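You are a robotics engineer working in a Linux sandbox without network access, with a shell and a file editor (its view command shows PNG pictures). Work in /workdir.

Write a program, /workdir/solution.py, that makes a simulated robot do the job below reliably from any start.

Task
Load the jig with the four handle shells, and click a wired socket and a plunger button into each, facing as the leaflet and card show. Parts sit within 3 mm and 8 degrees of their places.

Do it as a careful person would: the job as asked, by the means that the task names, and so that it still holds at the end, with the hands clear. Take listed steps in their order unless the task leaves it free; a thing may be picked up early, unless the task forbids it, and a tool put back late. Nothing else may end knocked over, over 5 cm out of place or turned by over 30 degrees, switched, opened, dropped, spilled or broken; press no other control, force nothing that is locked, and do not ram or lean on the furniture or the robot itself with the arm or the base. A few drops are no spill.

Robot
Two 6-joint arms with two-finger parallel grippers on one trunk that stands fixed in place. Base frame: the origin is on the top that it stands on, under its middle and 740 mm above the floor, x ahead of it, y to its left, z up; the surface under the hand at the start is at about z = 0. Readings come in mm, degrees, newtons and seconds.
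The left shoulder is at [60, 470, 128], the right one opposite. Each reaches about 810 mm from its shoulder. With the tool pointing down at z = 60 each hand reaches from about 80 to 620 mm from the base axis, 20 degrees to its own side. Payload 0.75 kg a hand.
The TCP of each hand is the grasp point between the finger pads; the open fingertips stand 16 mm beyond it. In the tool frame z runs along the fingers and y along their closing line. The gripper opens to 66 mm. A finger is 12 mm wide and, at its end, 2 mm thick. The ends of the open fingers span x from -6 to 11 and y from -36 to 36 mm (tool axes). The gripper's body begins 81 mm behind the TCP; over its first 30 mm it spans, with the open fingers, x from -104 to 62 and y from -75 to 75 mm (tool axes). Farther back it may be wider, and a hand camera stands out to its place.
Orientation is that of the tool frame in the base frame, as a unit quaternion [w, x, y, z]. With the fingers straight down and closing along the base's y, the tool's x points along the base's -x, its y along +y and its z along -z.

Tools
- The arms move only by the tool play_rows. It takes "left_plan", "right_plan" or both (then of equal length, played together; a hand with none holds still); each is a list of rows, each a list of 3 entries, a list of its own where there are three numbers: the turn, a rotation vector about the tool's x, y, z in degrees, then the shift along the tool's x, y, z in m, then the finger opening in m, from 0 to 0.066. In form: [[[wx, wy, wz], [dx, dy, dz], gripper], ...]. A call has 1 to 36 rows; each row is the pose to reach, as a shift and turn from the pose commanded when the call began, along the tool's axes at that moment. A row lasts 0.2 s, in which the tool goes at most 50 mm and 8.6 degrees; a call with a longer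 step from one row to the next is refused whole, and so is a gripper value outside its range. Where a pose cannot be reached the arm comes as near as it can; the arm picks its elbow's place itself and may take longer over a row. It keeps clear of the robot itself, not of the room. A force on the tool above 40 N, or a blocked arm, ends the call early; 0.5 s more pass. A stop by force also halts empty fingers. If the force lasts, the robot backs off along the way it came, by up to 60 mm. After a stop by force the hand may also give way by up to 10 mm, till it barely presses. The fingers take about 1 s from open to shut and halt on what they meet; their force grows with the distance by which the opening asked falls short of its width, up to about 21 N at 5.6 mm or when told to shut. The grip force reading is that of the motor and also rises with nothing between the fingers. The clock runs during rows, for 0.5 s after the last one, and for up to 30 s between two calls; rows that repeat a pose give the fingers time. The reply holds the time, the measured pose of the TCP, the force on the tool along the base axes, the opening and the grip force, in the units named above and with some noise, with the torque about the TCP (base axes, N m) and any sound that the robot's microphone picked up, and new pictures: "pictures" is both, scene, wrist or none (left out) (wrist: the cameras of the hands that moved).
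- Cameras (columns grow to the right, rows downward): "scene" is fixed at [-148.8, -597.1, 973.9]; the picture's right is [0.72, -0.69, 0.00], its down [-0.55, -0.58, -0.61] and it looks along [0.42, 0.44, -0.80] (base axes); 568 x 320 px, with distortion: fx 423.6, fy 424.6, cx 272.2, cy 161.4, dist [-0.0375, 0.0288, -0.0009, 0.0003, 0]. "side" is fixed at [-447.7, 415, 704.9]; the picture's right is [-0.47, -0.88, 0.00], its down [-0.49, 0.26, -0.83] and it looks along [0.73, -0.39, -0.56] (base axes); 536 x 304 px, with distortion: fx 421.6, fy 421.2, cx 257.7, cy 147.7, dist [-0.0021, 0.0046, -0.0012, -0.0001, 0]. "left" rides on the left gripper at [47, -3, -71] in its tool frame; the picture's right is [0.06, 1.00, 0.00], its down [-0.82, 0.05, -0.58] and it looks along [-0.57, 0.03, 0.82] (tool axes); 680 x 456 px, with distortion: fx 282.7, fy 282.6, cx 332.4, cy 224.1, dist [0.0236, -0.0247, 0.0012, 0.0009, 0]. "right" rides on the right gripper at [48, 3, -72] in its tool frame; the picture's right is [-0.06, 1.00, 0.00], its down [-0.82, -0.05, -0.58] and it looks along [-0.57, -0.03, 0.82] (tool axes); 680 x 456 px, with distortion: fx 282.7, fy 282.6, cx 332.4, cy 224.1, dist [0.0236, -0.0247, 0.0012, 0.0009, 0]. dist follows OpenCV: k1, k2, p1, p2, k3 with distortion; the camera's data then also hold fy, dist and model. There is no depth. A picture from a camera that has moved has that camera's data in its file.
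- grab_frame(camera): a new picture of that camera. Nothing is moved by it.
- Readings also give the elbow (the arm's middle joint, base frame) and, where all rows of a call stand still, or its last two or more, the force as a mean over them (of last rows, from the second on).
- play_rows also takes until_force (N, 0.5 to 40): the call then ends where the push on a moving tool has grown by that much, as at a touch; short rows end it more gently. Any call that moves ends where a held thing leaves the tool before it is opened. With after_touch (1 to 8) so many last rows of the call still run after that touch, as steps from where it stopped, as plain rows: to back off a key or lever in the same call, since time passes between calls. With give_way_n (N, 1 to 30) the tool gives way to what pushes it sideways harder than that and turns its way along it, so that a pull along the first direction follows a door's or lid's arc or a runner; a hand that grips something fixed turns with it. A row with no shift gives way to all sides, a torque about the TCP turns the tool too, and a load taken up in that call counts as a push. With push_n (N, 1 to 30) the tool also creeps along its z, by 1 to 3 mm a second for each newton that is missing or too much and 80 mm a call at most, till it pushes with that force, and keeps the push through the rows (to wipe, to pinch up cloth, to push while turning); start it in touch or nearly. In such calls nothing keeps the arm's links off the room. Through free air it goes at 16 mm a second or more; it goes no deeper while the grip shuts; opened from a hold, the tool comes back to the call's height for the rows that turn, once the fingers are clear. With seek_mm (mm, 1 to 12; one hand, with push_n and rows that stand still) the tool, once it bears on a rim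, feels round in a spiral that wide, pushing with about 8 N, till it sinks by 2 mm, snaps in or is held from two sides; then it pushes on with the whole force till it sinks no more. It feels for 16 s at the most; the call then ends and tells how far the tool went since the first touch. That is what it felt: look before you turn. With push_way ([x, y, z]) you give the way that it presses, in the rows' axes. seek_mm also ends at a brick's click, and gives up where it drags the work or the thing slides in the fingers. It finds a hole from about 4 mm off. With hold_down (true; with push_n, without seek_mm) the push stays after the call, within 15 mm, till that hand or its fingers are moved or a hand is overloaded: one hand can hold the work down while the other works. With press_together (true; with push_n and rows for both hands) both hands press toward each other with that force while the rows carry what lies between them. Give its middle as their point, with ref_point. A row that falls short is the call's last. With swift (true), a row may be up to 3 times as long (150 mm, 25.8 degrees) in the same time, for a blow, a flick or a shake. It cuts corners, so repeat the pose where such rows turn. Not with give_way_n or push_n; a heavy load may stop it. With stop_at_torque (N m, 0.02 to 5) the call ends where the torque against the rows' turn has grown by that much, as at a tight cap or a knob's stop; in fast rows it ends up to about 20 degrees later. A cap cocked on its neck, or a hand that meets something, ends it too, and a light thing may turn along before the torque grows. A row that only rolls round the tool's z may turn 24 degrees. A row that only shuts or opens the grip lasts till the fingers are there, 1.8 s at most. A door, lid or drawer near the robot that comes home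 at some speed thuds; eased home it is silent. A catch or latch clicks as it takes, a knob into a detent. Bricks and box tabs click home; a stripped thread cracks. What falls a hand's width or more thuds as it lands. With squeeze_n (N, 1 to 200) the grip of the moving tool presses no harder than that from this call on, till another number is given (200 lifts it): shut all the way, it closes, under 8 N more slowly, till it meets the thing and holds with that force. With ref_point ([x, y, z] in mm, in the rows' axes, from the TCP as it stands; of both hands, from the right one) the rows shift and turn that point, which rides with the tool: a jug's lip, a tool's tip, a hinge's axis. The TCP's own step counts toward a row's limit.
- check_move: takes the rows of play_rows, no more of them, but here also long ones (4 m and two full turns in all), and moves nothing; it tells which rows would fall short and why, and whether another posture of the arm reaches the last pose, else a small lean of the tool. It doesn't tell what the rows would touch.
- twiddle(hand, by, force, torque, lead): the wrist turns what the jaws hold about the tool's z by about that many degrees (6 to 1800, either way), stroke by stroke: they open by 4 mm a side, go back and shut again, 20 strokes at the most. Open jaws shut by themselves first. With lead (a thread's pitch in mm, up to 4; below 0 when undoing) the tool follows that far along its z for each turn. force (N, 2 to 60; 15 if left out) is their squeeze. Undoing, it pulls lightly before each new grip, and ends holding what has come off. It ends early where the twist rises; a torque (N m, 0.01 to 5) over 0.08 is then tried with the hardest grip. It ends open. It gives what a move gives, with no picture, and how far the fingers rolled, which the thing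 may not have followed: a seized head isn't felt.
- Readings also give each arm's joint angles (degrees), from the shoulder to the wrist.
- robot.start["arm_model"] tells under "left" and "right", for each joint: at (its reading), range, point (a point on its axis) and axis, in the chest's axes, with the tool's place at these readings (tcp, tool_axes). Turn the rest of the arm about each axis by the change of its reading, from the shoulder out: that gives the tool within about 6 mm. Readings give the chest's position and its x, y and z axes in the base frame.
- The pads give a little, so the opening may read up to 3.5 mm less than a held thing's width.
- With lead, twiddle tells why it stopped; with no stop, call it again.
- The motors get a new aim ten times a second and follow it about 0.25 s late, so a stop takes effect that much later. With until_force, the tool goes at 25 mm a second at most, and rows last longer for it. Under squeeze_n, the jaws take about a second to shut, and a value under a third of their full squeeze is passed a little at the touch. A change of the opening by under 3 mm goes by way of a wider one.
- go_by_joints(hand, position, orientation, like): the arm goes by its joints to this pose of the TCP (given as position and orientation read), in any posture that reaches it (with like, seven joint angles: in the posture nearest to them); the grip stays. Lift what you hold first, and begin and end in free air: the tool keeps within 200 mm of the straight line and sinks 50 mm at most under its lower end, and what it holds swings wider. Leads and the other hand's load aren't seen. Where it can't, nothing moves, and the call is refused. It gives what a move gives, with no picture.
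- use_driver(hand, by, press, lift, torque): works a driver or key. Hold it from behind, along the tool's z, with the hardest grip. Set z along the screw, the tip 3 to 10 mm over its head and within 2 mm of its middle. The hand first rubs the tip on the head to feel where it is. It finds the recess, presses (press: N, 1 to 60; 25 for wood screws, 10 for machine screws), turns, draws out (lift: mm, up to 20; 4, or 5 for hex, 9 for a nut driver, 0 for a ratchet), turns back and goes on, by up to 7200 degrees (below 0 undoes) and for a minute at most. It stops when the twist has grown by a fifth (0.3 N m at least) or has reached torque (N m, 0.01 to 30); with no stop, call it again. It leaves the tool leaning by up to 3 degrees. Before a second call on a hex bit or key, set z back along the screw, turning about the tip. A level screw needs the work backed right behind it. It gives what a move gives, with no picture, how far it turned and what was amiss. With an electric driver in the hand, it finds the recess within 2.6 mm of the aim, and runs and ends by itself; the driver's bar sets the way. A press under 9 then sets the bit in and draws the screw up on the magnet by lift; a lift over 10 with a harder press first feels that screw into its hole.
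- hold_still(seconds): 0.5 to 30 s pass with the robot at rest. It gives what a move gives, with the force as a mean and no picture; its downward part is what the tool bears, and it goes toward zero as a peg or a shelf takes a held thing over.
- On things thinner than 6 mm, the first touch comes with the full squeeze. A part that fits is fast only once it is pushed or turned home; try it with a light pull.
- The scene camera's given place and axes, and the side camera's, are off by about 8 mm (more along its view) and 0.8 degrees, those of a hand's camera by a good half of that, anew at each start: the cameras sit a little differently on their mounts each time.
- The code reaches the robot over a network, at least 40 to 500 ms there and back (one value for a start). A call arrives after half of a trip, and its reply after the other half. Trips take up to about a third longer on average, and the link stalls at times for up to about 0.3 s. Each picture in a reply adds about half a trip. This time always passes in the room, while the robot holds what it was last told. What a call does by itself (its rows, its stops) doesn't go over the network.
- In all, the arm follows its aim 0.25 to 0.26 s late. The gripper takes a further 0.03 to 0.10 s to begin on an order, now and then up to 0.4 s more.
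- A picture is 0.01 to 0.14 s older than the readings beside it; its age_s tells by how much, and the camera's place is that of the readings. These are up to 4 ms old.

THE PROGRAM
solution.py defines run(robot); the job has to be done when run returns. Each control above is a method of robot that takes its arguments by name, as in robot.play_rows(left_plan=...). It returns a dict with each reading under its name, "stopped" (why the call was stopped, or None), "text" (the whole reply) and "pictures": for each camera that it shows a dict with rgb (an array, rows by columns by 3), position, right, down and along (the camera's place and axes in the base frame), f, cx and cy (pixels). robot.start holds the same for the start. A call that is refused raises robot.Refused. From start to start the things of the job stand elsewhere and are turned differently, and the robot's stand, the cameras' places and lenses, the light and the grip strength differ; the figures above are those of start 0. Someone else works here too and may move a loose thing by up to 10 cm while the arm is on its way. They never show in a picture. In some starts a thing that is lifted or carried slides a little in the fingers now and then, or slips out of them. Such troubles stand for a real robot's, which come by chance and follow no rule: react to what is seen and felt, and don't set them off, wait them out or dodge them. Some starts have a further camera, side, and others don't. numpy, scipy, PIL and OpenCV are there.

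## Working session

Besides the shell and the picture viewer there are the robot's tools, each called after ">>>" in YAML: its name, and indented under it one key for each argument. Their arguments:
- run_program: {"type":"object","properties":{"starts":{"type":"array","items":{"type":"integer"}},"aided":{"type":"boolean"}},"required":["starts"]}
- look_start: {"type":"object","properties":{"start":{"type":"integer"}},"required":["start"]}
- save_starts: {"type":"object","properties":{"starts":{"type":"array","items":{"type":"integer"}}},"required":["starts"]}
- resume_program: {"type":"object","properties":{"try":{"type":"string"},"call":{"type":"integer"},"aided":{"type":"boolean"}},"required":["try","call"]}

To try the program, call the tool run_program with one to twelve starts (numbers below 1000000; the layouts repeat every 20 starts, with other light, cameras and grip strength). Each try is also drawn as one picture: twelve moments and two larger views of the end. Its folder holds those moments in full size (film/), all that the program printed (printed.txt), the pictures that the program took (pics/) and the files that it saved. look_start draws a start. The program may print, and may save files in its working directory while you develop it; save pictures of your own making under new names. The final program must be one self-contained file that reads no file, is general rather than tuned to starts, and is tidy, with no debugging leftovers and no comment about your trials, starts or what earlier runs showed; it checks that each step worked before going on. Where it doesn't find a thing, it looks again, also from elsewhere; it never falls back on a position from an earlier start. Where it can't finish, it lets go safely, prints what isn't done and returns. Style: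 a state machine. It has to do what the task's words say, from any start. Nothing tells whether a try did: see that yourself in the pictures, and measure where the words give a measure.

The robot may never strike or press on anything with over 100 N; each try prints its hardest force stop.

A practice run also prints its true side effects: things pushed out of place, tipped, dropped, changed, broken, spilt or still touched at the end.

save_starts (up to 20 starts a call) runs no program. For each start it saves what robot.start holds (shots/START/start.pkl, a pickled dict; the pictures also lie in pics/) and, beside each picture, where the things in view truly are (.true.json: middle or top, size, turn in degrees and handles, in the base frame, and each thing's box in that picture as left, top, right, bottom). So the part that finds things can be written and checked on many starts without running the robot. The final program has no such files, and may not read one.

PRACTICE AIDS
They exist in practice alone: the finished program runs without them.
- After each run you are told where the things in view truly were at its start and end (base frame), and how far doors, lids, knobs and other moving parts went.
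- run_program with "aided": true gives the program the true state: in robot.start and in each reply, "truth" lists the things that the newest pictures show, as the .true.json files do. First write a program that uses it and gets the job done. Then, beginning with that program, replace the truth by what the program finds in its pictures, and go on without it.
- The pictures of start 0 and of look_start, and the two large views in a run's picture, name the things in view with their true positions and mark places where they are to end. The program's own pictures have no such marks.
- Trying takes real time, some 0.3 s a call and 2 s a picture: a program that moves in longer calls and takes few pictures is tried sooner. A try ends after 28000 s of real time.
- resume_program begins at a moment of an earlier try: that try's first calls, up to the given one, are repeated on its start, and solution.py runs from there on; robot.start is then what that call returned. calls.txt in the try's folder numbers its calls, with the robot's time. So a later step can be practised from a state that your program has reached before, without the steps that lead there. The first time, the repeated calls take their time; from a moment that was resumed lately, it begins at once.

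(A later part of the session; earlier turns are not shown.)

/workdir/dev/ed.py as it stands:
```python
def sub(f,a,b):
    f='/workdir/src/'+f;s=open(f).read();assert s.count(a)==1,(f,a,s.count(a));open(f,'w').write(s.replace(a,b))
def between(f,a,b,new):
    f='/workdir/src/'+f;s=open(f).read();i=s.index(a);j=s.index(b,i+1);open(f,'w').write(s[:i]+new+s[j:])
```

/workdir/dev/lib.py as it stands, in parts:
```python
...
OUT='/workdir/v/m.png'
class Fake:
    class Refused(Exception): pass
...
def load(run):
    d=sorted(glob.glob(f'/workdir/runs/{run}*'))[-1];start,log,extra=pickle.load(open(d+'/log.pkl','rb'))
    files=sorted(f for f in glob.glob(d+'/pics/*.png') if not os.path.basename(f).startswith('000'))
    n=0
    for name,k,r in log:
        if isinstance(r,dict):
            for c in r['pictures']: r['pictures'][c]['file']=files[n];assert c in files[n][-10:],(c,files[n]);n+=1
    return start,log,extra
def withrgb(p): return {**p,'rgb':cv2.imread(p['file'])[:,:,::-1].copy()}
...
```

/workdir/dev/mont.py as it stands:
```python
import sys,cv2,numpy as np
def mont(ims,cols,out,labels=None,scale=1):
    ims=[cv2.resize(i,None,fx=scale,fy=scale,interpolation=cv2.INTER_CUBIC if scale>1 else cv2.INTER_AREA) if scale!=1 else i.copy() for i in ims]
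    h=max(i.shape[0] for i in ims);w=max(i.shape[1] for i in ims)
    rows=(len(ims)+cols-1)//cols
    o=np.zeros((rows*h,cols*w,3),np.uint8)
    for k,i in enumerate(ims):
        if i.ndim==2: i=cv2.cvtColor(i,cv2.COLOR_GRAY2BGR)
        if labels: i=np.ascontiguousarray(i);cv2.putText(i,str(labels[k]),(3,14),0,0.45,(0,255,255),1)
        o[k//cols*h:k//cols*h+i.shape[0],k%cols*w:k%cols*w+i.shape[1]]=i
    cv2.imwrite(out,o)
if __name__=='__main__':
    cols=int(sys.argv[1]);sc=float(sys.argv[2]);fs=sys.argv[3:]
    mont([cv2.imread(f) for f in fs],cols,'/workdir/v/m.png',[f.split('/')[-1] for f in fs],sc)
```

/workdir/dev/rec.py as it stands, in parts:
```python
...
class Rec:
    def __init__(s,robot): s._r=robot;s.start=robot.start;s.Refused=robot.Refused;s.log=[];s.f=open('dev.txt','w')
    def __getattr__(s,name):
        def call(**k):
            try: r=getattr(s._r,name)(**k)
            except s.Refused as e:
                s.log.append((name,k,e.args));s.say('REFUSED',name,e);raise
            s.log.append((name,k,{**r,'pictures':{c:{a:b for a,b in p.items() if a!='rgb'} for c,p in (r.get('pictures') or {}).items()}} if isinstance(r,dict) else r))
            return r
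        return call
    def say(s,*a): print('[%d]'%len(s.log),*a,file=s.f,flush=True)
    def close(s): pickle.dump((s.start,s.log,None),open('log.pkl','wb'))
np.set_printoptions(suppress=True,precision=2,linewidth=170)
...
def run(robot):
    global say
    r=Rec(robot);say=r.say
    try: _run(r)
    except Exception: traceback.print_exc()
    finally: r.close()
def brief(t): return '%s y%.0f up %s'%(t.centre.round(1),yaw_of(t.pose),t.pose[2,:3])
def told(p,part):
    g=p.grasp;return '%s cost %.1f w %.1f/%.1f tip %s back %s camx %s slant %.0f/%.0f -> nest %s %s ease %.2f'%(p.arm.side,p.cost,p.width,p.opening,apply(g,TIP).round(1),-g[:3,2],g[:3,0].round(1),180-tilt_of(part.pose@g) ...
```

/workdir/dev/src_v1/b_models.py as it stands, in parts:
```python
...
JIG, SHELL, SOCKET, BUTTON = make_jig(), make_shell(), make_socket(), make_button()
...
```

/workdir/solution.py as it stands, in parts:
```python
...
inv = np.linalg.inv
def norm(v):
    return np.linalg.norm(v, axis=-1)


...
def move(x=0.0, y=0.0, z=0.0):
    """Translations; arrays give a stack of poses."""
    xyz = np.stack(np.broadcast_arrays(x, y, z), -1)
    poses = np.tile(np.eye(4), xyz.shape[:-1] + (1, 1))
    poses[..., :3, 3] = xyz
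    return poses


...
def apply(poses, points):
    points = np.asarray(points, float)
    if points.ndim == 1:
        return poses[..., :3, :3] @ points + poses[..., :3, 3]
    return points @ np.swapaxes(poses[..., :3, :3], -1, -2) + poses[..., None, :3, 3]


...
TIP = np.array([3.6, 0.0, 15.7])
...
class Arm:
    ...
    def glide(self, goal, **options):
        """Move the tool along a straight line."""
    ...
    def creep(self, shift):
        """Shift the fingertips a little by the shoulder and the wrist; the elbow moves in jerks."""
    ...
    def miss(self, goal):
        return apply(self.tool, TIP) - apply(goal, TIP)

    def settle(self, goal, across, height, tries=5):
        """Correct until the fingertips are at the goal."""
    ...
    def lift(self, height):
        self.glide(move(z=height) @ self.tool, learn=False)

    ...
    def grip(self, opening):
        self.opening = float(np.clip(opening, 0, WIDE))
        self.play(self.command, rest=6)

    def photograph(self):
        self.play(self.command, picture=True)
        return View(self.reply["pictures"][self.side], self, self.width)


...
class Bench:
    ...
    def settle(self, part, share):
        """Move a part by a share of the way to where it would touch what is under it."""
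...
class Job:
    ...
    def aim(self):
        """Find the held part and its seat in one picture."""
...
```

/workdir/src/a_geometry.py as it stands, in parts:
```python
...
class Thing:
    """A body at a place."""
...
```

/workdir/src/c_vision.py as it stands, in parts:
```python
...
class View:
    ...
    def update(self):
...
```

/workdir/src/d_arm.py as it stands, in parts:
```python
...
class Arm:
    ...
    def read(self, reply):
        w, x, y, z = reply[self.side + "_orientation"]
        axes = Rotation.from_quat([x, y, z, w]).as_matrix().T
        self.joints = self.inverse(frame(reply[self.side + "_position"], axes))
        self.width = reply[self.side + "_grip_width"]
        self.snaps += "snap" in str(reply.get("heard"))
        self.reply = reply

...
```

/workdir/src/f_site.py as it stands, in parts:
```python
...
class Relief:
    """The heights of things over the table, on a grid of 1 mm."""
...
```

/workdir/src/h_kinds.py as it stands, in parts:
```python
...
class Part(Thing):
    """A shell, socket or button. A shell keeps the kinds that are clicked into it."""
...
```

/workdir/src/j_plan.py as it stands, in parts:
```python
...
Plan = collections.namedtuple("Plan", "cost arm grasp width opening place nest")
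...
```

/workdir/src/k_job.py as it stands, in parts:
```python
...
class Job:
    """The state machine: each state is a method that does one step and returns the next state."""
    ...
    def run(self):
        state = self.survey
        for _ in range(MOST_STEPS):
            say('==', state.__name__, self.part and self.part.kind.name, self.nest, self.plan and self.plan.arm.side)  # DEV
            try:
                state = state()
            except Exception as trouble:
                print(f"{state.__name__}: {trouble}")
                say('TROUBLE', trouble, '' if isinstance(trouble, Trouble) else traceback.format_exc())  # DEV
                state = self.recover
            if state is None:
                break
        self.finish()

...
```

```bash
cd /workdir; cat > dev/ins.py <<'E'
import sys,re
pat=sys.argv[1]
for r in sys.argv[2:]:
    print('##',r);on=False;out=[]
    for l in open(f'/workdir/runs/{r}/dev.txt'):
        l=re.sub(r'\s+',' ',l.strip()).replace('[ ','[').replace(' ]',']')
        l=re.sub(r'-?\d+\.\d+',lambda m:'%.1f'%float(m.group()),l)
        if ' == ' in l:
            on=('== insert' in l or '== press' in l) and pat in l
            if on and 'insert' in l: print(' '.join(out));out=[l.replace('== insert ','').replace('wired socket ','').replace('plunger button ','')]
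            elif on: out.append('\n      PRESS')
            continue
        if not on: continue
        b=l.split('] ',1)[1] if '] ' in l else l
        if b.startswith('held'): tip='tip'+b.split('tip')[1]
        if b.startswith('at'): out.append((tip+' ' if tip else '')+b[3:-2]);tip=''
        if b.startswith('end'): out.append('END'+b[3:]+';')
        if b.startswith('press'): out.append(b[6:-2]+('!' if b[-1]!='0' else ''))
        if b.startswith('TROUBLE'): out.append(b[:50])
    print(' '.join(out))
E
python dev/ins.py socket 016_start41 016_start40 016_start45 016_start48
```

```text
## 016_start41

[421] 3 left tip [-1.1 -0.2 7.4] [-1.0 -1.1 4.6] [-1.0 -0.9 4.1] [-1.0 -0.5 1.6] [-0.7 -0.9 0.9] END [-0.3 -1.4 0.6] 0; 
      PRESS [0.1 -1.1 14.1]!
[472] 2 right tip [0.2 -0.4 6.2] [0.7 0.9 5.7] [1.1 -0.1 3.1] [1.0 -0.1 2.1] [1.0 -0.0 2.0] END [1.1 0.5 1.7] 0; 
      PRESS [-1.3 1.2 14.6] [-1.4 1.6 14.3] [-1.2 2.7 14.4] [-1.5 3.0 14.3] [-2.0 2.8 14.2] [-1.7 1. 14.4] [-1.4 1.8 14.8] [-1.3 2.5 15.0] [-1.0 3.7 15.1] [-0.7 5.0 15.0] [-0.5 2.8 14.4] [-1.2 2.9 13.7] [-1.0 3.2 13.2] [1.8 3.8 13.1] [2.6 4.0 13.0] TROUBLE the wired socket doesn't click
[603] 2 left tip [-0.7 -0.4 6.4] [0.0 0.1 5.7] [1.3 -0.0 5.8] [0.8 0.2 3.7] [0.6 0.3 1.9] END [0.9 -0.4 1.6] 0; 
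      PRESS [0.2 -1.4 15.3] [0.8 -1.8 14.6]!
[662] 1 right tip [-1.4 -0.6 7.8] [-0.4 0.0 4.6] [-0.1 0.8 3.7] [-0.8 0.4 0.8] [-0.8 0.4 0.8] END [-0.6 0.4 0.4] 1;
[708] 0 right tip [-0.3 -0.4 6.7] [-0.5 -1.6 4.6] [-0.6 -1.4 4.7] [-0.9 -1.0 2.5] [-1.0 -0.9 2.1] END [-0.9 -0.7 2.0] 0; 
      PRESS [0.4 1.2 15.1] [0.8 1.6 14.9] [0.9 2.7 15.1] [1.3 3.8 14.9] [1.8 4.8 15.1] [0.2 1.7 15.3] [0.4 2.7 15.1] [0.4 2.8 15.1] [0.7 3.2 15.1] [1.0 4.3 15.1] [1.1 0.3 15.4] [1.1 0.9 15.0] [1.1 1.9 14.8] [1.3 2.4 14.8] [1.6 2.8 14.8] TROUBLE the wired socket doesn't click
## 016_start40

[356] 3 left tip [-1.4 0.5 8.4] [-0.4 -0.1 6.2] [-0.3 -0.9 4.1] [0.3 -1.7 4.0] [0.7 -2.4 3.7] END [0.6 -2.2 3.6] 0; 
      PRESS [-0.2 0.4 15.8] [0.8 -0.4 15.6] [0.5 -2.3 12.4]!
[418] 2 right tip [-2.2 0.0 4.9] [-0.2 0.8 6.5] [1. 1.5 5.0] [2.1 2.5 3.9] [2.1 2.5 3.5] END [2.1 2.7 3.2] 0; 
      PRESS [-0.5 -0.0 14.9] [0.2 0.4 14.2] [1.2 -0.4 13.2] [1.6 -0.1 12.8] [1.8 2.0 12.2] [-1.5 2.5 14.9] [-1.1 3.1 13.2] [-0.2 3.6 12.3] [2.0 3.6 12.0]!
[490] 1 right tip [-1.5 0.4 6.1] [0.0 0.4 5.2] [0.5 1.6 3.8] [0.4 1.4 3.4] [0.7 2.2 3.1] END [0.8 2.7 3.0] 0; 
      PRESS [-0.8 -0.9 14.2] [-0.5 -0.6 13.5] [0.1 -0.9 13.0] [0.6 -1.1 12.6] [1.6 1. 12.1] [-0.3 0.6 13.6] [0.1 0.9 13.1] [0.5 1.2 12.9] [0.5 1.4 12.8] [0.6 1.7 12.6] [0.1 -0.8 13.2] [-0.2 -1.1 12.3]!
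[571] 0 right tip [-2.3 0.2 5.6] [0.3 -0.2 5.4] [0.3 -0.4 3.3] [0.1 -0.4 2.3] [0.1 -0.4 2.2] END [0.4 0.1 2.0] 0; 
      PRESS [-0.4 0.6 13.7]!
## 016_start45

[344] 3 right tip [-0.6 -0.1 5.8] [-0.1 -0.9 3.9] [-0.3 -0.5 1.7] [-0.3 -0.4 1.6] [-0.0 -0.1 1.5] END [0.3 0.9 1.6] 0; 
      PRESS [0.0 2.5 15.2] [0.1 3.2 14.4] [0.1 4.4 14.4] [0.3 4.9 14.4] [0.4 5.5 14.4] [-0.1 2.6 15.1] [-0.3 3.3 14.9] [-0.2 4.4 14.8] [-0.1 5.4 14.5] [0.2 7.2 13.6] [0.2 0.4 16.0] [0.2 0.7 16.0] [0.8 1.9 16.6] [0.9 2.7 16.6] [1.0 2.9 16.4] TROUBLE the wired socket doesn't click
[538] 3 right tip [-0.3 0.1 6.6] [0.5 -0.1 7.8] [1.0 -0.3 5.1] TROUBLE the right arm didn't get to a pose: stoppe
[601] 3 left tip [0.6 0.2 5.0] [0.9 -0.9 10.] TROUBLE the left arm didn't get to a pose: stopped
[659] 3 right tip [-0.5 -0.1 7.1] [2.1 -0.1 10.7] TROUBLE the right arm didn't get to a pose: stoppe
[723] 3 left tip [-2.1 0.1 6.3] [1.1 -0.7 9.0] [1.2 -0.7 8.9] TROUBLE the left arm didn't get to a pose: stopped
[780] 0 right tip [-1.9 -0.2 7.1] [-0.0 -0.3 5.7] [-0.0 0.1 4.3] [0.2 0.6 2.4] [0.3 0.9 1.6] END [0.3 0.9 1.4] 0; 
      PRESS [-0.1 1.0 14.6] [-0.2 1.8 14.5] [0.0 2.6 14.2] [0.3 3.6 14.2] [0.7 5.5 14.2] [-0.5 1.4 16.0] [-0.3 2.3 15.7] [-0.0 3.5 15.6] [0.2 3.9 15.4] [0.1 4.6 15.5] [0.2 1.6 15.6] [0.2 1.6 15.2] [0.2 1.9 15.1] [1.1 3.5 14.4] [2.3 6.7 12.6] TROUBLE the wired socket doesn't click
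[1034] 0 right tip [-0.7 -0.2 5.1] [-2.0 0.9 7.1] [-2.1 0.9 7.1] [-2.0 0.9 7.0] [-2.0 0.9 6.9] TROUBLE the right arm didn't get to a pose: stoppe
[1092] 0 right tip [-1.9 0.1 7.8] [-2.1 1.3 5.9] [-2.1 1.3 5.9] [-2.0 1.3 5.8] [-2.0 1.4 5.8] END [-2.0 1.5 5.6] 0; tip [-1.7 0.2 8.0] [-1.2 -0.4 6.4] [-0.8 0.2 5.8] [-0.2 1.1 5.5] [-0.2 1.2 5.5] END [-0.2 1.4 5.4] 0; tip [-1.9 0.3 8.] [-0.3 0.1 5.5] [0.4 1.1 5.5] [1.0 1.9 5.0] [1.2 2.0 4.9] END [1.6 2.4 4.5] 0; tip [-1.7 0.2 8.1] [0.6 0.1 5.8] [0.8 1.1 5.4] [0.7 0.7 5.0] [0.7 0.5 4.9] END [0.8 1.0 4.6] 0; tip [-1.5 0.1 8.3] [-0.1 0.3 5.3] [-0.0 0.6 5.0] [0.7 1.0 3.0] [0.5 1.0 2.1] END [0.6 1.1 1.9] 0; 
      PRESS [-0.5 0.7 17.8] [-0.4 1.0 17.7] [-0.3 1.2 17.6] [-0.3 1.2 17.4] TROUBLE the right arm didn't get to a pose: stoppe
[1366] 0 right tip [-2.4 0.1 8.1] [0.1 -0.0 5.8] [0.0 -0.0 5.4] [-0.1 0.2 5.1] [0.5 1.0 5.0] END [0.5 1.0 5.0] 0; tip [-2.7 0.2 7.7] [-0.0 -0.3 6.1] [-0.4 -0.2 6.0] [-0.2 0.6 5.4] [-0.1 0.8 5.3] END [-0.1 0.9 5.2] 0; tip [-2.8 0.2 7.9] [0.2 0.8 6.0] [0.4 1.2 5.5] [0.6 1.5 5.2] [0.7 1.5 5.1] END [0.7 1.5 5.0] 0; tip [-2.7 0.2 8.2] [0.2 -0.2 4.7] [-0.5 -0.9 3.3] [-0.7 -0.9 2.7] [-0.6 -0.6 2.5] END [-0.6 -0.1 2.2] 0; 
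      PRESS [-1.0 -0.2 15.3] [-0.9 -0.1 15.0] [-0.9 0.1 14.9] [-0.8 0.1 14.8] [-0.8 0.3 14.6] TROUBLE the right arm didn't get to a pose: stoppe
## 016_start48

[500] 3 left tip [-0.7 -0.6 7.4] [-0.8 0.1 5.3] [-0.0 -0.4 4.4] [-0.4 -0.2 3.4] [-0.3 0.2 2.3] END [0.6 -1.1 1.4] 0; 
      PRESS [-1.6 1.3 15.2] [-1.4 0.6 14.7] [-1.1 0.2 14.8] [-0.9 -0.6 14.4] [-0.4 -1.3 14.3] [-0.1 -1.3 14.7]!
[576] 2 right tip [-0.4 -0.8 5.2] [0.2 0. 6.2] [0.3 0.1 4.0] [0.2 -0.1 2.7] [0.3 -0.0 2.7] END [0.3 -0.0 2.6] 0; 
      PRESS [-1.2 1.5 14.6] [-1.2 1.5 14.5] [-0.7 1.8 14.3] [-0.7 3.3 14.2] [-0.2 4.9 14.1] [-0.8 2.0 14.2] [-0.8 2.3 13.9] [-0.2 3.3 12.6] [0.3 3.4 12.2] [0.5 3.8 12.2] [0.1 -0.6 16.5] [0.9 -0.5 16.4] [1.2 -0.3 16.4] [1.4 -0.1 16.3] [1.5 0.2 16.0] TROUBLE the wired socket doesn't click
[752] 2 right tip [-1.5 -0.5 5.4] [1.2 -0.9 4.9] [1.6 -0.5 4.8] [2.2 -0.1 4.3] [2.4 0.1 4.0] END [2.5 0.3 3.8] 0; tip [-5.4 -0.7 9.3] [0.6 -0.1 6.8] [0.6 -0.1 6.7] [0.7 0.1 6.6] [0.7 0.2 6.6] END [0.7 0.2 6.6] 1;
[873] 1 right tip [-1.1 -1.1 6.3] [-0.4 0.1 4.8] [0.0 0.2 3.8] [0.8 0.8 3.1] [0.8 1.0 3.2] END [0.9 1.2 3.1] 0; 
      PRESS [-0.5 -0.0 14.3] [-0.2 0.3 12.4] [0.1 0.8 12.2] [0.1 0.9 12.0] [0.3 1.5 11.9] [-0.6 2.0 12.7] [-0.5 2.2 12.4] [1.2 2.5 12.4] [2.6 2.3 11.6]!
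```

```bash
cd /workdir; ls runs/016_start41/pics | wc -l; ls runs/016_start41/pics | grep png | awk -F_ '$1>700 && $1<780' | tr '\n' ' '; ls runs; cat dev/lib.py | head -50
```

```text
494
712_right.png 715_right.png 718_right.png 737_right.png 741_right.png 748_right.png 757_right.png 762_right.png 765_right.png 002_start1
003_start0
004_start0
005_start13
005_start3
006_start13
007_start13
008_start13
009_start13
010_start13
011_start23
011_start39
012_start23
012_start25
012_start27
012_start39
013_start41
014_start41
015_start23
015_start41
016_start40
016_start41
016_start45
016_start48
import sys,glob,pickle,os,time
sys.path.insert(0,'/workdir/dev')
from mont import mont
for f in sorted(glob.glob('/workdir/src/[a-y]*_*.py')): exec(compile(open(f).read(),f,'exec'),globals())
np.set_printoptions(suppress=True,precision=2,linewidth=170)
OUT='/workdir/v/m.png'
class Fake:
    class Refused(Exception): pass
    def __init__(s,start): s.start=start
def draw(view,uvs=(),c=None,r=None,k=2,gam=1,mask=False):
    im=view.rgb[:,:,::-1].copy();x0=y0=0
    if mask: im[view.free==0]=im[view.free==0]//2+np.array([0,0,90],np.uint8)
    if c is not None:
        x0,y0=int(c[0]-r),int(c[1]-r);im=cv2.warpAffine(im,np.float32([[1,0,-x0],[0,1,-y0]]),(2*r,2*r))
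    im=cv2.resize((255*(im/255.)**gam).astype(np.uint8),None,fx=k,fy=k,interpolation=cv2.INTER_CUBIC)
    for uv,col in zip(uvs,[(0,255,255),(0,0,255),(255,255,0),(255,0,255),(0,255,0)]*9):
        for u in np.reshape(uv,(-1,2)): cv2.circle(im,tuple((((u-[x0,y0]+.5)*k-.5)*8).round().astype(int).tolist()),4,col,-1,cv2.LINE_AA,3)
    return im
def load(run):
    d=sorted(glob.glob(f'/workdir/runs/{run}*'))[-1];start,log,extra=pickle.load(open(d+'/log.pkl','rb'))
    files=sorted(f for f in glob.glob(d+'/pics/*.png') if not os.path.basename(f).startswith('000'))
    n=0
    for name,k,r in log:
        if isinstance(r,dict):
            for c in r['pictures']: r['pictures'][c]['file']=files[n];assert c in files[n][-10:],(c,files[n]);n+=1
    return start,log,extra
def withrgb(p): return {**p,'rgb':cv2.imread(p['file'])[:,:,::-1].copy()}
def restored(run):
    start,values=pickle.load(open('/workdir/dev/st7.pkl','rb'));arms=[Arm(Fake(start),s) for s in ('left','right')];rig=Rig(arms)
    for a,own in zip(arms,values[3:].reshape(2,15)): a.errors,a.base=own[:6].copy(),move(*own[12:]);a.mount=a.told_mount@nudge(own[6:12])
    rig.jig=move(*values[:2],10)@turn(Z,values[2])
    d=sorted(glob.glob(f'/workdir/runs/{run}*'))[-1];s,log,tags=pickle.load(open(d+'/log.pkl','rb'))
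    files=sorted(f for f in glob.glob(d+'/pics/*.png'))[-len(tags):];V=[]
    for (i,side,tag),f in zip(tags,files):
        r=log[i][2];v=View(withrgb({**r['pictures'][side],'file':f}),arms[side=='right'],r[side+'_grip_width']);v.tag=tag;V.append(v)
    return arms,rig,V
shell_sel=lambda e:(e.outward[:,2]>.5)&(e.points[:,2]>4)
```

```bash
cd /workdir/dev; cat > q1.py <<'E'
from lib import *
def pics(run,lo,hi):
    s,log,_=load(run);return [(i+1,c,withrgb(p),r) for i,(n,k,r) in enumerate(log) if isinstance(r,dict) and lo<=i+1<=hi for c,p in r['pictures'].items()]
def crop(p,pt,r,k):
    d=np.array([p['right'],p['down'],p['along']])@(np.array(pt)-p['position']);u,v=p['cx']+p['f']*d[0]/d[2],p['cy']+p['f']*d[1]/d[2]
    im=cv2.warpAffine(p['rgb'][:,:,::-1].copy(),np.float32([[k,0,k*(r-u)],[0,k,k*(r-v)]]),(int(2*r*k),)*2,flags=cv2.INTER_CUBIC);return im
if __name__=='__main__':
    run,lo,hi=sys.argv[1],int(sys.argv[2]),int(sys.argv[3]);pt=eval(sys.argv[4]);r=int(sys.argv[5]) if len(sys.argv)>5 else 70
    P=pics(run,lo,hi)[:6];print([(p[0],p[1]) for p in P]);mont([crop(p[2],pt,r,210/r) for p in P],3,OUT)
E
python q1.py 016_start41 708 781 "(338,-102,15)" 60
```

```text
Traceback (most recent call last):
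  File "/workdir/dev/q1.py", line 9, in <module>
    P=pics(run,lo,hi)[:6];print([(p[0],p[1]) for p in P]);mont([crop(p[2],pt,r,210/r) for p in P],3,OUT)
      ~~~~^^^^^^^^^^^
  File "/workdir/dev/q1.py", line 3, in pics
    s,log,_=load(run);return [(i+1,c,withrgb(p),r) for i,(n,k,r) in enumerate(log) if isinstance(r,dict) and lo<=i+1<=hi for c,p in r['pictures'].items()]
            ~~~~^^^^^
  File "/workdir/dev/lib.py", line 25, in load
    for c in r['pictures']: r['pictures'][c]['file']=files[n];assert c in files[n][-10:],(c,files[n]);n+=1
                                                                     ^^^^^^^^^^^^^^^^^^^
AssertionError: ('right', '/workdir/runs/016_start41/pics/1016_left.png')
```

View /workdir/v/m.png

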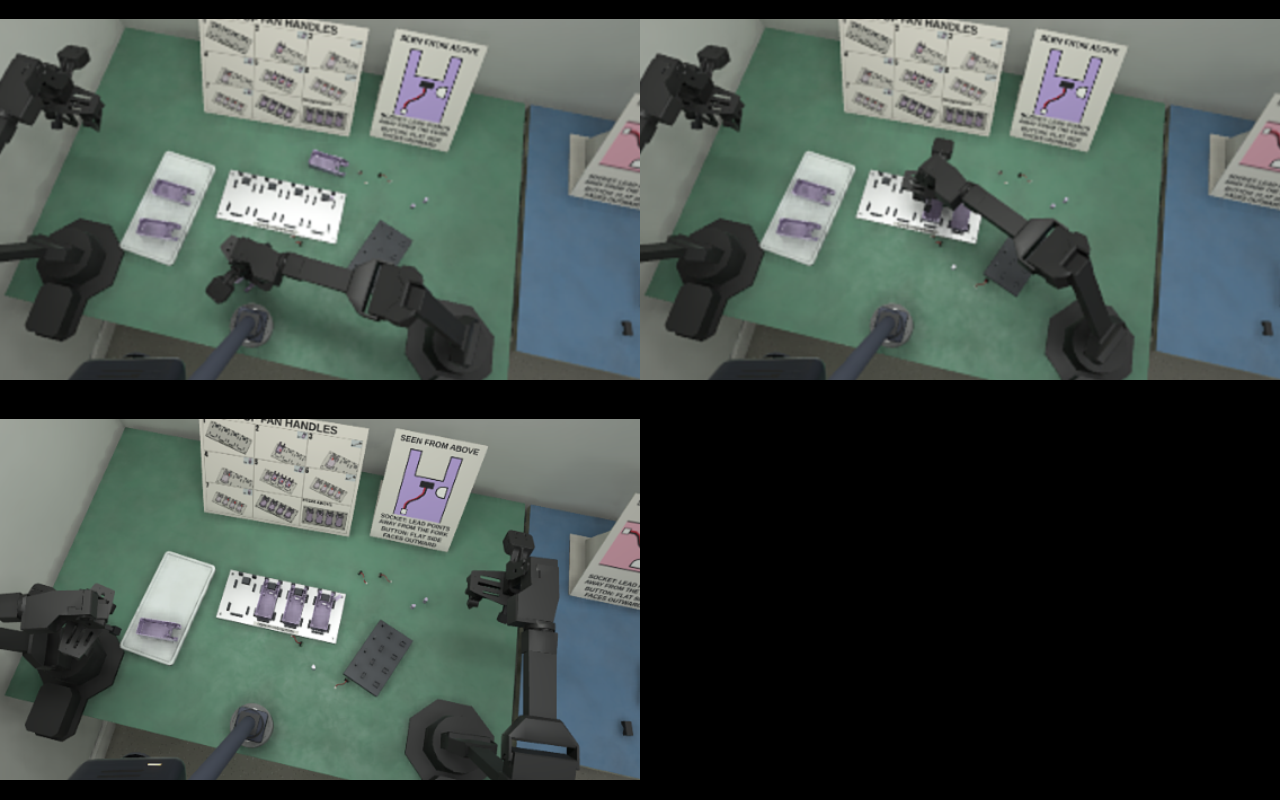

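```bash
cd /workdir/dev; sed -i "s|files=sorted(f for f in glob.glob(d+'/pics/\*.png') if not os.path.basename(f).startswith('000'))|files=sorted((f for f in glob.glob(d+'/pics/*.png') if not os.path.basename(f).startswith('000')),key=lambda f:int(os.path.basename(f).split('_')[0]))|" lib.py; python q1.py 016_start41 708 781 "(338,-102,15)" 75
```

```text
[(709, 'right'), (712, 'right'), (769, 'right'), (773, 'right'), (776, 'right'), (780, 'right')]
```

View /workdir/v/m.png

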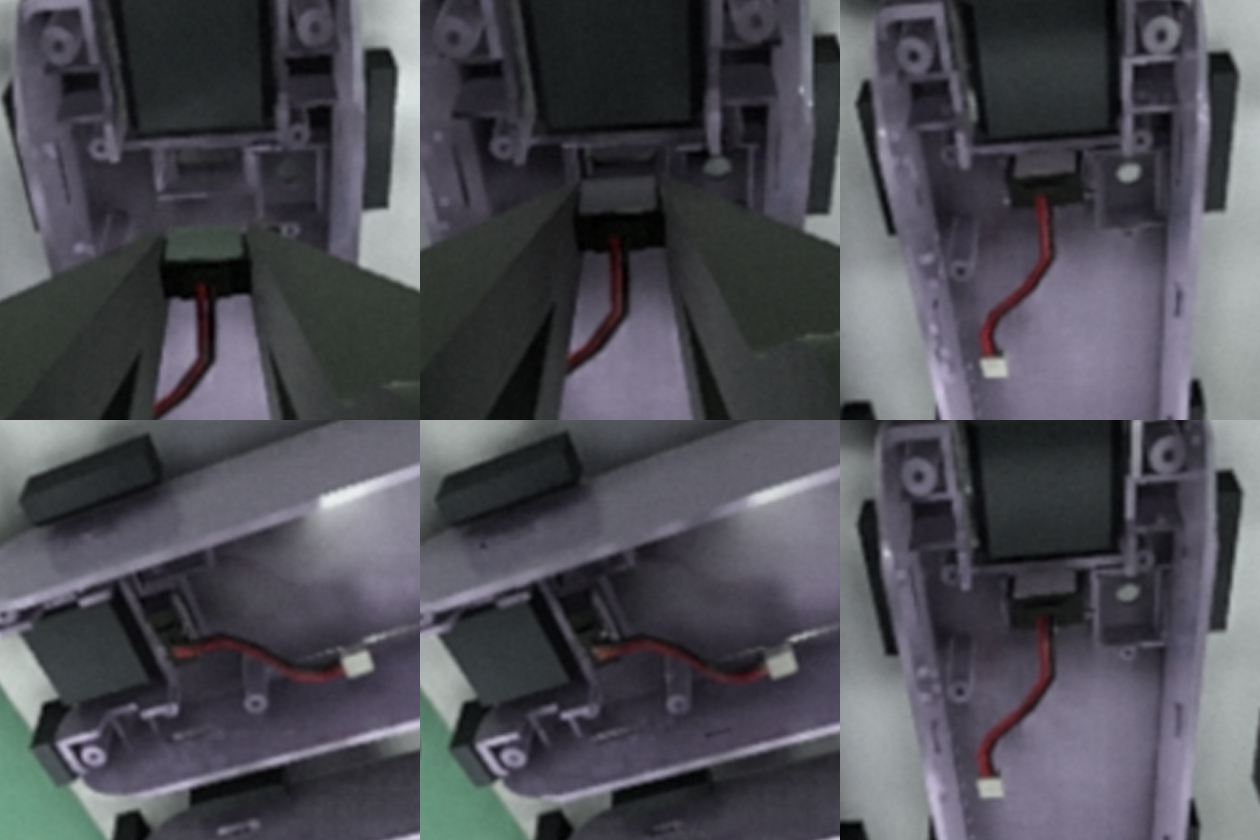

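```bash
cd /workdir/dev; rm -rf src_v2; cp -r ../src src_v2; python - <<'E'
from ed import *
sub('k_job.py',"""            say('==', state.__name__, self.part and self.part.kind.name, self.nest, self.plan and self.plan.arm.side)  # DEV
""","""            state = note(self, state)  # DEV
""")
s=open('rec.py').read()
s=s.replace("s.log=[];s.f","s.log=[];s.snaps=[];s.f").replace("(s.start,s.log,None)","(s.start,s.log,s.snaps)")
s=s.replace("""    r=Rec(robot);say=r.say
""","""    r=Rec(robot);say=r.say
    if RESUME:
        start,log,snaps=pickle.load(open(f'/workdir/runs/{RESUME[0]}/log.pkl','rb'))
        if not snaps: snaps=pickle.load(open(f'/workdir/runs/{RESUME[0]}/snaps.pkl','rb'))
        r.now=robot.start;r.start=start;r.pending=[s for s in snaps if s['call']==RESUME[1]][RESUME[2] if len(RESUME)>2 else 0];r.log=log[:RESUME[1]]
""")
s=s.replace("    def __getattr__(s,name):","    pending=None\n    def __getattr__(s,name):")
s+='''
RESUME=None
ARMF=('errors','mount','base','lags','command','heading','opening','snaps','joints','width')
def note(j,state):
    r=j.robot;b=j.bench;K={k.name:k for k in j.kinds};FX=[f for f,_ in b.FIXTURES]
    if r.pending:
        s,r.pending=r.pending,None
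        for a,d in zip(j.arms,s['arms']): a.__dict__.update(d)
        j.rig.jig=s['jig'];b.jig=Thing(JIG,s['jig']);b.fixtures={FX[i]:Thing(FX[i],p) for i,p in s['fix']}
        b.ground=Relief(b.feet+[b.jig]+list(b.fixtures.values()));P=[]
        for n,pose,f,put,fit in s['parts']: p=Part(K[n],pose);p.failures,p.put_at,p.fitted=f,put,[K[x] for x in fit];P.append(p)
        g=lambda i:None if i is None else P[i]
        b.loose,b.nests,j.part=[P[i] for i in s['loose']],[g(i) for i in s['nests']],g(s['part'])
        b.misses=s['misses'];j.__dict__.update(s['job']);j.plan=s['plan'] and Plan(s['plan'][0],j.arms[s['plan'][1]],*s['plan'][2:])
        j.pilot.parked={j.arms[i] for i in s['parked']};state=getattr(j,s['state']);j.rig.sightings_of=lambda *a,**k:9
        if 'HOOK' in globals(): return HOOK(j)
    say('==', state.__name__, j.part and j.part.kind.name, j.nest, j.plan and j.plan.arm.side)
    if b.jig is not None:
        P=list({id(p):p for p in b.loose+b.nests+[j.part] if p}.values());ix=lambda p:None if p is None else P.index(p)
        r.snaps.append(pickle.loads(pickle.dumps(dict(call=len(r.log),state=state.__name__,arms=[{k:getattr(a,k) for k in ARMF} for a in j.arms],jig=b.jig.pose,
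          fix=[(FX.index(f),t.pose) for f,t in b.fixtures.items()],parts=[(p.kind.name,p.pose,p.failures,p.put_at,[k.name for k in p.fitted]) for p in P],
          loose=[ix(p) for p in b.loose],nests=[ix(p) for p in b.nests],part=ix(j.part),misses=b.misses,job={k:getattr(j,k) for k in ('surveys','nest','aside','held','seat')},
          plan=j.plan and (j.plan[0],j.arms.index(j.plan[1]),*j.plan[2:]),parked=[j.arms.index(a) for a in j.pilot.parked]))))
    return state
'''
open('rec.py','w').write(s)
E
cat > replay.py <<'E'
from lib import *
exec(open('/workdir/dev/rec.py').read())
class End(BaseException): pass
class Rp(Fake):
    pending=None
    def __init__(s,start,log,n): s.start=start;s.all=log;s.log=[];s.snaps=[];s.n=n
    def __getattr__(s,name):
        def call(**k):
            if len(s.log)>=s.n: raise End
            n,kk,r=s.all[len(s.log)];assert n==name,(len(s.log),n,name);s.log.append(0)
            if not isinstance(r,dict): raise s.Refused(*r)
            return {**r,'pictures':{c:withrgb(p) for c,p in r['pictures'].items()}}
        return call
run,n=sys.argv[1],int(sys.argv[2]);start,log,_=load(run);r=Rp(start,log,n);say=lambda *a:None
try: Job(r).run()
except End: pass
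pickle.dump(r.snaps,open(f'/workdir/runs/{run}/snaps.pkl','wb'));print([(s['call'],s['state']) for s in r.snaps][-12:])
E
time (python replay.py 016_start45 400 & python replay.py 016_start40 380; wait)
```

```text
Traceback (most recent call last):
  File "/workdir/dev/replay.py", line 15, in <module>
    try: Job(r).run()
         ~~~~~~~~~~^^
  File "/workdir/src/k_job.py", line 28, in run
    state = note(self, state)  # DEV
            ^^^^
NameError: name 'note' is not defined. Did you mean: 'None'?
Traceback (most recent call last):
  File "/workdir/dev/replay.py", line 15, in <module>
    try: Job(r).run()
         ~~~~~~~~~~^^
  File "/workdir/src/k_job.py", line 28, in run
    state = note(self, state)  # DEV
            ^^^^
NameError: name 'note' is not defined. Did you mean: 'None'?

real	0m0.776s
user	0m1.389s
sys	0m0.124s
```

```bash
cd /workdir/dev; sed -i "s|^exec(open('/workdir/dev/rec.py').read())|import lib;exec(open('/workdir/dev/rec.py').read(),lib.__dict__)|; s|;say=lambda|;lib.say=lambda|" replay.py; time (python replay.py 016_start45 400 & python replay.py 016_start40 380; wait)
```

```text
[(267, 'choose'), (267, 'look'), (274, 'pick'), (288, 'carry'), (290, 'insert'), (306, 'check_shell'), (311, 'choose'), (311, 'look'), (320, 'pick'), (341, 'carry'), (344, 'insert'), (362, 'press')]
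[(267, 'choose'), (267, 'look'), (274, 'pick'), (291, 'carry'), (294, 'insert'), (322, 'check_shell'), (327, 'choose'), (327, 'look'), (334, 'pick'), (352, 'carry'), (356, 'insert'), (374, 'press')]
real	0m55.511s
user	1m37.488s
sys	0m0.963s
```

```bash
cd /workdir; cat > dev/h1.py <<'E'
RESUME=('016_start45',344)
def tru(j,a,tag):
    a.photograph();r=a.reply;c=j.seat[:3,3]
    T=[t for t in r.get('truth',[]) if norm(np.subtract(t['centre'],c))<40]
    say(tag,'tip',apply(inv(j.seat)@a.tool,TIP),'F',r[a.side+'_contact_force'],'snaps',a.snaps,[(t['name'][:5],t['centre'],t['size'],t.get('turn',t.get('yaw'))) for t in T if 'socket' in t['name']]);return T
def HOOK(j):
    a,kind=j.plan.arm,j.part.kind;goal=j.aim()
    for h in (18,11): a.glide(move(z=h)@goal)
    goal=j.aim();say(tru(j,a,'above'))
    a.creep(-a.miss(move(z=8)@goal));a.creep(-a.miss(move(z=6)@goal));a.settle(move(z=6)@goal,.35,1.6,6);tru(j,a,'mouth')
    for k in range(4): a.creep(-2.2*Z);tru(j,a,'down')
    a.read(j.robot.play_rows(**{a.side+'_plan':[[[0,0,0],[0,0,0],0]]*3},push_n=10,seek_mm=2));say(a.reply['text'][-700:]);a.command=a.joints
    tru(j,a,'seek');a.grip(a.width+3.3);tru(j,a,'open');a.lift(12);tru(j,a,'up')
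E
cat src/[a-y]_*.py dev/rec.py dev/h1.py > solution.py
```

```text
(no output)
```

>>> resume_program:
  try: "016_start45"
  call: 344
  aided: true

```text
start 45: the program ran to its end; ended at 638 s after 28 calls; force stops 0; side effects: none; picture: runs/017_start45/film.png
truly, at the start (base frame, mm): handle shell middle [231.0, 257.0, 24.0], turned -170.0 degrees; handle shell middle [158.0, 34.0, 19.0], turned 63.0 degrees; handle shell middle [336.0, 285.0, 24.0], turned 96.0 degrees; handle shell middle [394.0, 73.0, 14.0], turned 171.0 degrees; wired socket middle [405.0, -115.0, 2.0], turned -122.0 degrees; wired socket middle [122.0, -216.0, 2.0], turned -2.0 degrees; wired socket middle [275.0, -158.0, 12.0], turned -179.0 degrees; plunger button middle [366.0, -7.0, 10.0], turned -136.0 degrees; wired socket middle [249.0, -317.0, 9.0], turned -72.0 degrees; narrow foam tray middle [234.0, 262.0, 8.0], turned -83.0 degrees; leaflet middle [581.0, -48.0, 133.0], turned -93.0 degrees; long parts block middle [340.0, -340.0, 14.0], turned -124.0 degrees; detail card middle [589.0, -421.0, 133.0], turned -92.0 degrees
truly, at the end (base frame, mm): handle shell middle [267.0, -10.0, 24.0], turned 0.0 degrees; handle shell middle [267.0, -152.0, 24.0], turned 0.0 degrees; handle shell middle [268.0, 63.0, 24.0], turned 0.0 degrees; handle shell middle [268.0, -82.0, 24.0], turned 0.0 degrees; wired socket middle [277.0, 68.0, 20.0], turned -1.0 degrees; wired socket middle [122.0, -216.0, 2.0], turned -2.0 degrees; wired socket middle [408.0, -203.0, 2.0], turned 168.0 degrees; plunger button middle [366.0, -7.0, 10.0], turned -136.0 degrees; narrow foam tray middle [234.0, 262.0, 8.0], turned -83.0 degrees; leaflet middle [581.0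, -48.0, 133.0], turned -93.0 degrees; long parts block middle [340.0, -340.0, 14.0], turned -124.0 degrees
Traceback (most recent call last):
  File "solution.py", line 1736, in run
    state = state()
TypeError: 'NoneType' object is not callable

During handling of the above exception, another exception occurred:

Traceback (most recent call last):
  File "solution.py", line 2197, in run
    try: _run(r)
         ~~~~^^^
  File "solution.py", line 2172, in run
    Job(robot).run()
    ~~~~~~~~~~~~~~^^
  File "solution.py", line 1738, in run
    print(f"{state.__name__}: {trouble}")
             ^^^^^^^^^^^^^^
AttributeError: 'NoneType' object has no attribute '__name__'. Did you mean: '__ne__'?
```

```bash
cd /workdir; cat $(ls -d runs/* | tail -1)/dev.txt | cut -c1-900
```

```text
[345]   held 0.43 0.43 n 221 w 10.9 [-0.29 -0.15 -0.14  0.43 -1.61 -0.08] tip [-0.97  0.14  6.01]
[345]   jig 0.42 n 149 [ 0.05  0.24 -0.08 -0.   -0.01  0.01]
[345]   shell 0.54 n 221 [ 0.   -0.22  0.05  0.    0.01  0.08]
[348]   held 0.42 0.42 n 220 w 10.9 [-0.4  -0.03 -0.24 -0.26  1.45 -0.01] tip [-0.72  0.14  6.24]
[348]   jig 0.26 n 118 [-0.17  0.22  0.08 -0.   -0.02  0.05]
[348]   shell 0.55 n 195 [-0.02 -0.25  0.13  0.    0.01  0.07]
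[349] above tip [-1.19  0.1  15.63] F [8.0, 20.5, -1.8] snaps 0 [('wired', [276.0, 67.0, 30.0], [34.0, 21.0, 19.0], 0.0)]
[349] [{'name': 'handle shell', 'centre': [268.0, 62.0, 24.0], 'size': [105.0, 44.0, 27.0], 'yaw': 0.0, 'tilt': 0, 'foot_top_z': [10.0, 37.0]}, {'name': 'wired socket', 'centre': [276.0, 67.0, 30.0], 'size': [34.0, 21.0, 19.0], 'yaw': 0.0, 'tilt': 2, 'foot_top_z': [20.0, 41.0]}]
[358] mouth tip [-0.53 -0.81 11.79] F [-4.5, -9.3, -5.7] snaps 0 [('wired', [276.0, 66.0, 27.0], [34.0, 21.0, 19.0], 0.0)]
[360] down tip [-0.86 -0.57  7.45] F [9.0, 20.8, 9.0] snaps 0 [('wired', [276.0, 66.0, 22.0], [34.0, 21.0, 19.0], 0.0)]
[362] down tip [-0.91 -0.47  7.61] F [-11.8, -25.0, -1.1] snaps 0 [('wired', [276.0, 66.0, 22.0], [34.0, 21.0, 19.0], 0.0)]
[364] down tip [-0.86 -0.24  7.5 ] F [-4.8, -9.1, 4.6] snaps 0 [('wired', [276.0, 67.0, 22.0], [34.0, 21.0, 19.0], 0.0)]
[366] down tip [-0.54  0.52  7.35] F [4.4, 11.2, 11.5] snaps 0 [('wired', [277.0, 67.0, 22.0], [34.0, 21.0, 19.0], 0.0)]
[367] width: 66.0
left_grasp_force: 0.2
left_joint angles: [4.1, -17.5, 0.0, 103.1, 1.9, 96.1, 4.0]
left_elbow: [27.1, 472.0, 432.1]
right_position: [291.0, 69.5, 37.2]
right_orientation: [-0.013, -0.022, 0.999, 0.034]
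right_contact_force: [-6.4, -13.5, 5.7]
right_mean force: [-0.3, -0.08, 12.71]
right_torque: [0.22, -0.18, -0.06]
right_grip_width: 10.9
right_grasp_force: 29.3
right_joint angles: [65.8, 53.7, 0.0, 40.3, 3.1, 83.0, 62.9]
right_elbow: [173.9, -217.0, 256.8]
right joints allow a turn about the tool's z of: [110.0, -230.0]
the right tool went since the first touch: [0.3, 0.0, 0.0]
chest position: [0.0, -0.0, 128.0]
chest axes: [[1.0, 0.0, 0.0001], [0.0, 1.0, 0.0], [-0.0001, 0.0, 1.0]]
[368] seek tip [-0.25  0.64  7.4 ] F [-6.7, -11.5, 5.5] snaps 0 [('wired', [277.0, 67.0, 22.0], [34.0, 21.0, 19.0], 1.0)]
[370] open tip [0.31 0.98 7.67] F [5.9, 13.3, 3.3] snaps 0 [('wired', [277.0, 68.0, 20.0], [34.0, 21.0, 19.0], -1.0)]
[372] up tip [ 0.23 -0.38 20.07] F [0.1, 1.3, -1.0] snaps 0 [('wired', [277.0, 68.0, 20.0], [34.0, 21.0, 19.0], -1.0)]
```

```bash
cd /workdir; cat > dev/h1.py <<'E'
RESUME=('016_start45',344)
def tru(j,a,tag,pic=True):
    if pic: a.photograph()
    r=a.reply;c=j.seat[:3,3]
    T=[t for t in r.get('truth',[]) if norm(np.subtract(t['centre'],c))<40] if pic else []
    say(tag,'tip',apply(inv(j.seat)@a.tool,TIP),'lag',(a.joints-a.command)[:3],'snaps',a.snaps,r.get('heard'),[(t['centre'],t['yaw'],t['tilt'],t['foot_top_z']) for t in T if 'socket' in t['name']])
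def HOOK(j):
    a,kind=j.plan.arm,j.part.kind;goal=j.aim()
    for h in (18,11): a.glide(move(z=h)@goal)
    goal=j.aim()
    a.creep(-a.miss(move(z=8)@goal));a.creep(-a.miss(move(z=6)@goal));a.settle(move(z=6)@goal,.35,1.6,6)
    for k in range(3): a.creep(-2.2*Z)
    tru(j,a,'down');a.grip(a.width+3.3);a.lift(14);tru(j,a,'up')
    att=j.seat@j.plan.grasp;goal=move(*(apply(j.seat,[1,0,10.1])-apply(att,TIP)))@att
    a.glide(move(z=18)@goal);a.grip(6.8)
    for h in (12,6): a.glide(move(z=h)@goal)
    a.settle(move(z=6)@goal,.6,2,4);tru(j,a,'over')
    for k in range(7):
        m=a.miss(goal);a.creep(-m*[.7,.7,0]-2*Z);tru(j,a,'press')
        if a.snaps: break
    a.lift(14);tru(j,a,'up');raise SystemExit
E
sed -i 's/    except Exception: traceback.print_exc()/    except SystemExit: pass\n    except Exception: traceback.print_exc()/' dev/rec.py
cat src/[a-y]_*.py dev/rec.py dev/h1.py > solution.py; grep -n "^\[\(39[0-9]\|4[0-9][0-9]\|5[0-3][0-9]\)\]" runs/016_start45/dev.txt | cut -d: -f2- | grep -v "fixture\|press \[" | cut -c1-130 | head -40
```

```text
[403] TROUBLE the wired socket doesn't click 
[403] == recover wired socket 3 right
[404] == choose wired socket 3 right
[404] == look wired socket 3 None
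[421] == search wired socket 3 None
[435] == survey wired socket 3 None
[507]   part wired socket [ 246.8 -319.4    8.3] y-83 up [0.8  0.22 0.56]
[507]   part wired socket [ 119.8 -216.8    2.5] y-3 up [0.48 0.01 0.88]
[507]   part wired socket [ 406.4 -206.8    0.5] y169 up [ 0.49 -0.03  0.87]
[507]   part plunger button [365.7 -10.4   8.6] y-140 up [ 0.02 -0.01  1.  ]
[507]   part plunger button [165.3 -48.9   8.9] y132 up [0.02 0.   1.  ]
[507]   part plunger button [ 163.8 -149.7   10. ] y26 up [ 0. -0.  1.]
[507]   part plunger button [ 184.2 -396.9    9.8] y-56 up [ 0.02 -0.    1.  ]
[507] == choose None 3 None
[507] == look wired socket 3 None
[516]   look [ 405.6 -207.4    0.2] y168 up [ 0.48 -0.02  0.88] score 0.57 n 350 moved [ 0.29  0.53 -0.73  0.15  0.38 -0.89]
[516] == pick wired socket 3 None
[516]   plan right cost 3.6 w 12.1/21.6 tip [-1.   0.   6.6] back [-0. -0.  1.] camx [-1.  0. -0.] slant 29/0 -> nest 3 [277.5  64
[524]   hover 0.60 n 226 [-0.41 -0.04 -0.42] [ 0.47 -0.39 -0.39]
[532]   grasp miss [ 0.44 -0.08  0.44] width 10.9
[535]   held 0.52 0.52 n 221 w 10.9 [-0.16  0.13 -0.03 -1.13 -1.33 -0.54] tip [-1.13 -0.26  6.16]
[535] == carry wired socket 3 right
[538] == insert wired socket 3 right
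[539]   held 0.43 0.43 n 222 w 10.9 [-0.59 -0.36 -0.11  1.   -0.72 -0.  ] tip [-0.45  0.21  6.28]
[539]   jig 0.50 n 160 [ 0.06  0.38 -0.24 -0.08 -0.04 -0.03]
[539]   shell 0.53 n 235 [-0.05  0.55  0.09 -0.01 -0.    0.01]
```

>>> resume_program:
  try: "016_start45"
  call: 344
  aided: true

```text
start 45: the program ran to its end; ended at 641 s after 44 calls; force stops 0; side effects: none; picture: runs/018_start45/film.png
truly, at the start (base frame, mm): handle shell middle [231.0, 257.0, 24.0], turned -170.0 degrees; handle shell middle [158.0, 34.0, 19.0], turned 63.0 degrees; handle shell middle [336.0, 285.0, 24.0], turned 96.0 degrees; handle shell middle [394.0, 73.0, 14.0], turned 171.0 degrees; wired socket middle [405.0, -115.0, 2.0], turned -122.0 degrees; wired socket middle [122.0, -216.0, 2.0], turned -2.0 degrees; wired socket middle [275.0, -158.0, 12.0], turned -179.0 degrees; plunger button middle [366.0, -7.0, 10.0], turned -136.0 degrees; wired socket middle [249.0, -317.0, 9.0], turned -72.0 degrees; narrow foam tray middle [234.0, 262.0, 8.0], turned -83.0 degrees; leaflet middle [581.0, -48.0, 133.0], turned -93.0 degrees; long parts block middle [340.0, -340.0, 14.0], turned -124.0 degrees; detail card middle [589.0, -421.0, 133.0], turned -92.0 degrees
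truly, at the end (base frame, mm): handle shell middle [267.0, -10.0, 24.0], turned 0.0 degrees; handle shell middle [267.0, -152.0, 24.0], turned 0.0 degrees; handle shell middle [266.0, 63.0, 24.0], turned 0.0 degrees; handle shell middle [268.0, -82.0, 24.0], turned 0.0 degrees; wired socket middle [275.0, 68.0, 20.0], turned 0.0 degrees; wired socket middle [122.0, -216.0, 2.0], turned -2.0 degrees; wired socket middle [408.0, -203.0, 2.0], turned 168.0 degrees; plunger button middle [366.0, -7.0, 10.0], turned -136.0 degrees; narrow foam tray middle [234.0, 262.0, 8.0], turned -83.0 degrees; leaflet middle [581.0, -48.0, 133.0], turned -93.0 degrees; long parts block middle [340.0, -340.0, 14.0], turned -124.0 degrees
```

```bash
cd /workdir; tail -n +7 $(ls -d runs/* | tail -1)/dev.txt | cut -c1-200
```

```text
[360] down tip [0.09 2.21 8.68] lag [ 0.1  -0.57 -0.23] snaps 0 None [([277.0, 69.0, 24.0], 0.0, 2, [13.0, 34.0])]
[363] up tip [ 0.76  1.92 27.71] lag [ 0.07  2.04 -0.98] snaps 0 None [([274.0, 66.0, 17.0], 0.0, 33, [-2.0, 36.0])]
[372] over tip [ 1.12 -2.45 13.21] lag [ 0.13 -0.08 -0.58] snaps 0 None [([275.0, 68.0, 20.0], -1.0, 4, [10.0, 31.0])]
[374] press tip [ 2.01 -0.05 12.09] lag [ 0.08 -0.25 -0.42] snaps 0 None [([276.0, 69.0, 20.0], -1.0, 11, [8.0, 31.0])]
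[376] press tip [ 2.01  0.34 11.98] lag [ 0.09 -0.29 -0.7 ] snaps 0 None [([276.0, 69.0, 20.0], -1.0, 13, [8.0, 31.0])]
[378] press tip [ 2.1   1.11 11.54] lag [ 0.08 -0.5  -0.6 ] snaps 0 None [([276.0, 70.0, 19.0], -1.0, 15, [7.0, 31.0])]
[380] press tip [ 1.93  0.28 11.47] lag [ 0.   -0.74 -0.51] snaps 0 None [([276.0, 69.0, 19.0], -1.0, 11, [8.0, 31.0])]
[382] press tip [ 1.71  0.31 11.57] lag [-0.11 -0.9  -0.59] snaps 0 None [([275.0, 69.0, 19.0], -1.0, 11, [8.0, 31.0])]
[384] press tip [ 1.71  0.21 11.37] lag [-0.12 -1.13 -0.49] snaps 0 None [([275.0, 69.0, 20.0], -1.0, 11, [8.0, 31.0])]
[386] press tip [ 1.48 -0.03 11.49] lag [-0.12 -1.22 -0.72] snaps 0 None [([275.0, 69.0, 20.0], -1.0, 10, [8.0, 31.0])]
[388] up tip [ 2.44  2.59 35.96] lag [-0.1   1.88 -1.48] snaps 0 None [([275.0, 68.0, 20.0], 0.0, 6, [8.0, 32.0])]
```

```bash
cd /workdir; python - <<'E'
s=open('dev/h1.py').read()
i=s.index("    tru(j,a,'down')")
s=s[:i]+'''    tru(j,a,'down');a.grip(a.width+3.3);tru(j,a,'open');a.lift(14);tru(j,a,'up')
    att=j.seat@j.plan.grasp;goal=move(*(apply(j.seat,[4.6,0,12.2])-apply(att,TIP)))@att
    a.glide(move(z=20)@goal);a.grip(0)
    for h in (13,6): a.glide(move(z=h)@goal)
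    for k in range(5): a.settle(move(z=5)@goal,.5,2,1);tru(j,a,'settle',0)
    tru(j,a,'over')
    for k in range(9):
        m=a.miss(goal);a.creep(-m*[.7,.7,0]*(k<2)-2*Z);tru(j,a,'press')
        if a.snaps: break
    a.lift(14);tru(j,a,'up');raise SystemExit
'''
open('dev/h1.py','w').write(s)
E
cat src/[a-y]_*.py dev/rec.py dev/h1.py > solution.py
```

```text
(no output)
```

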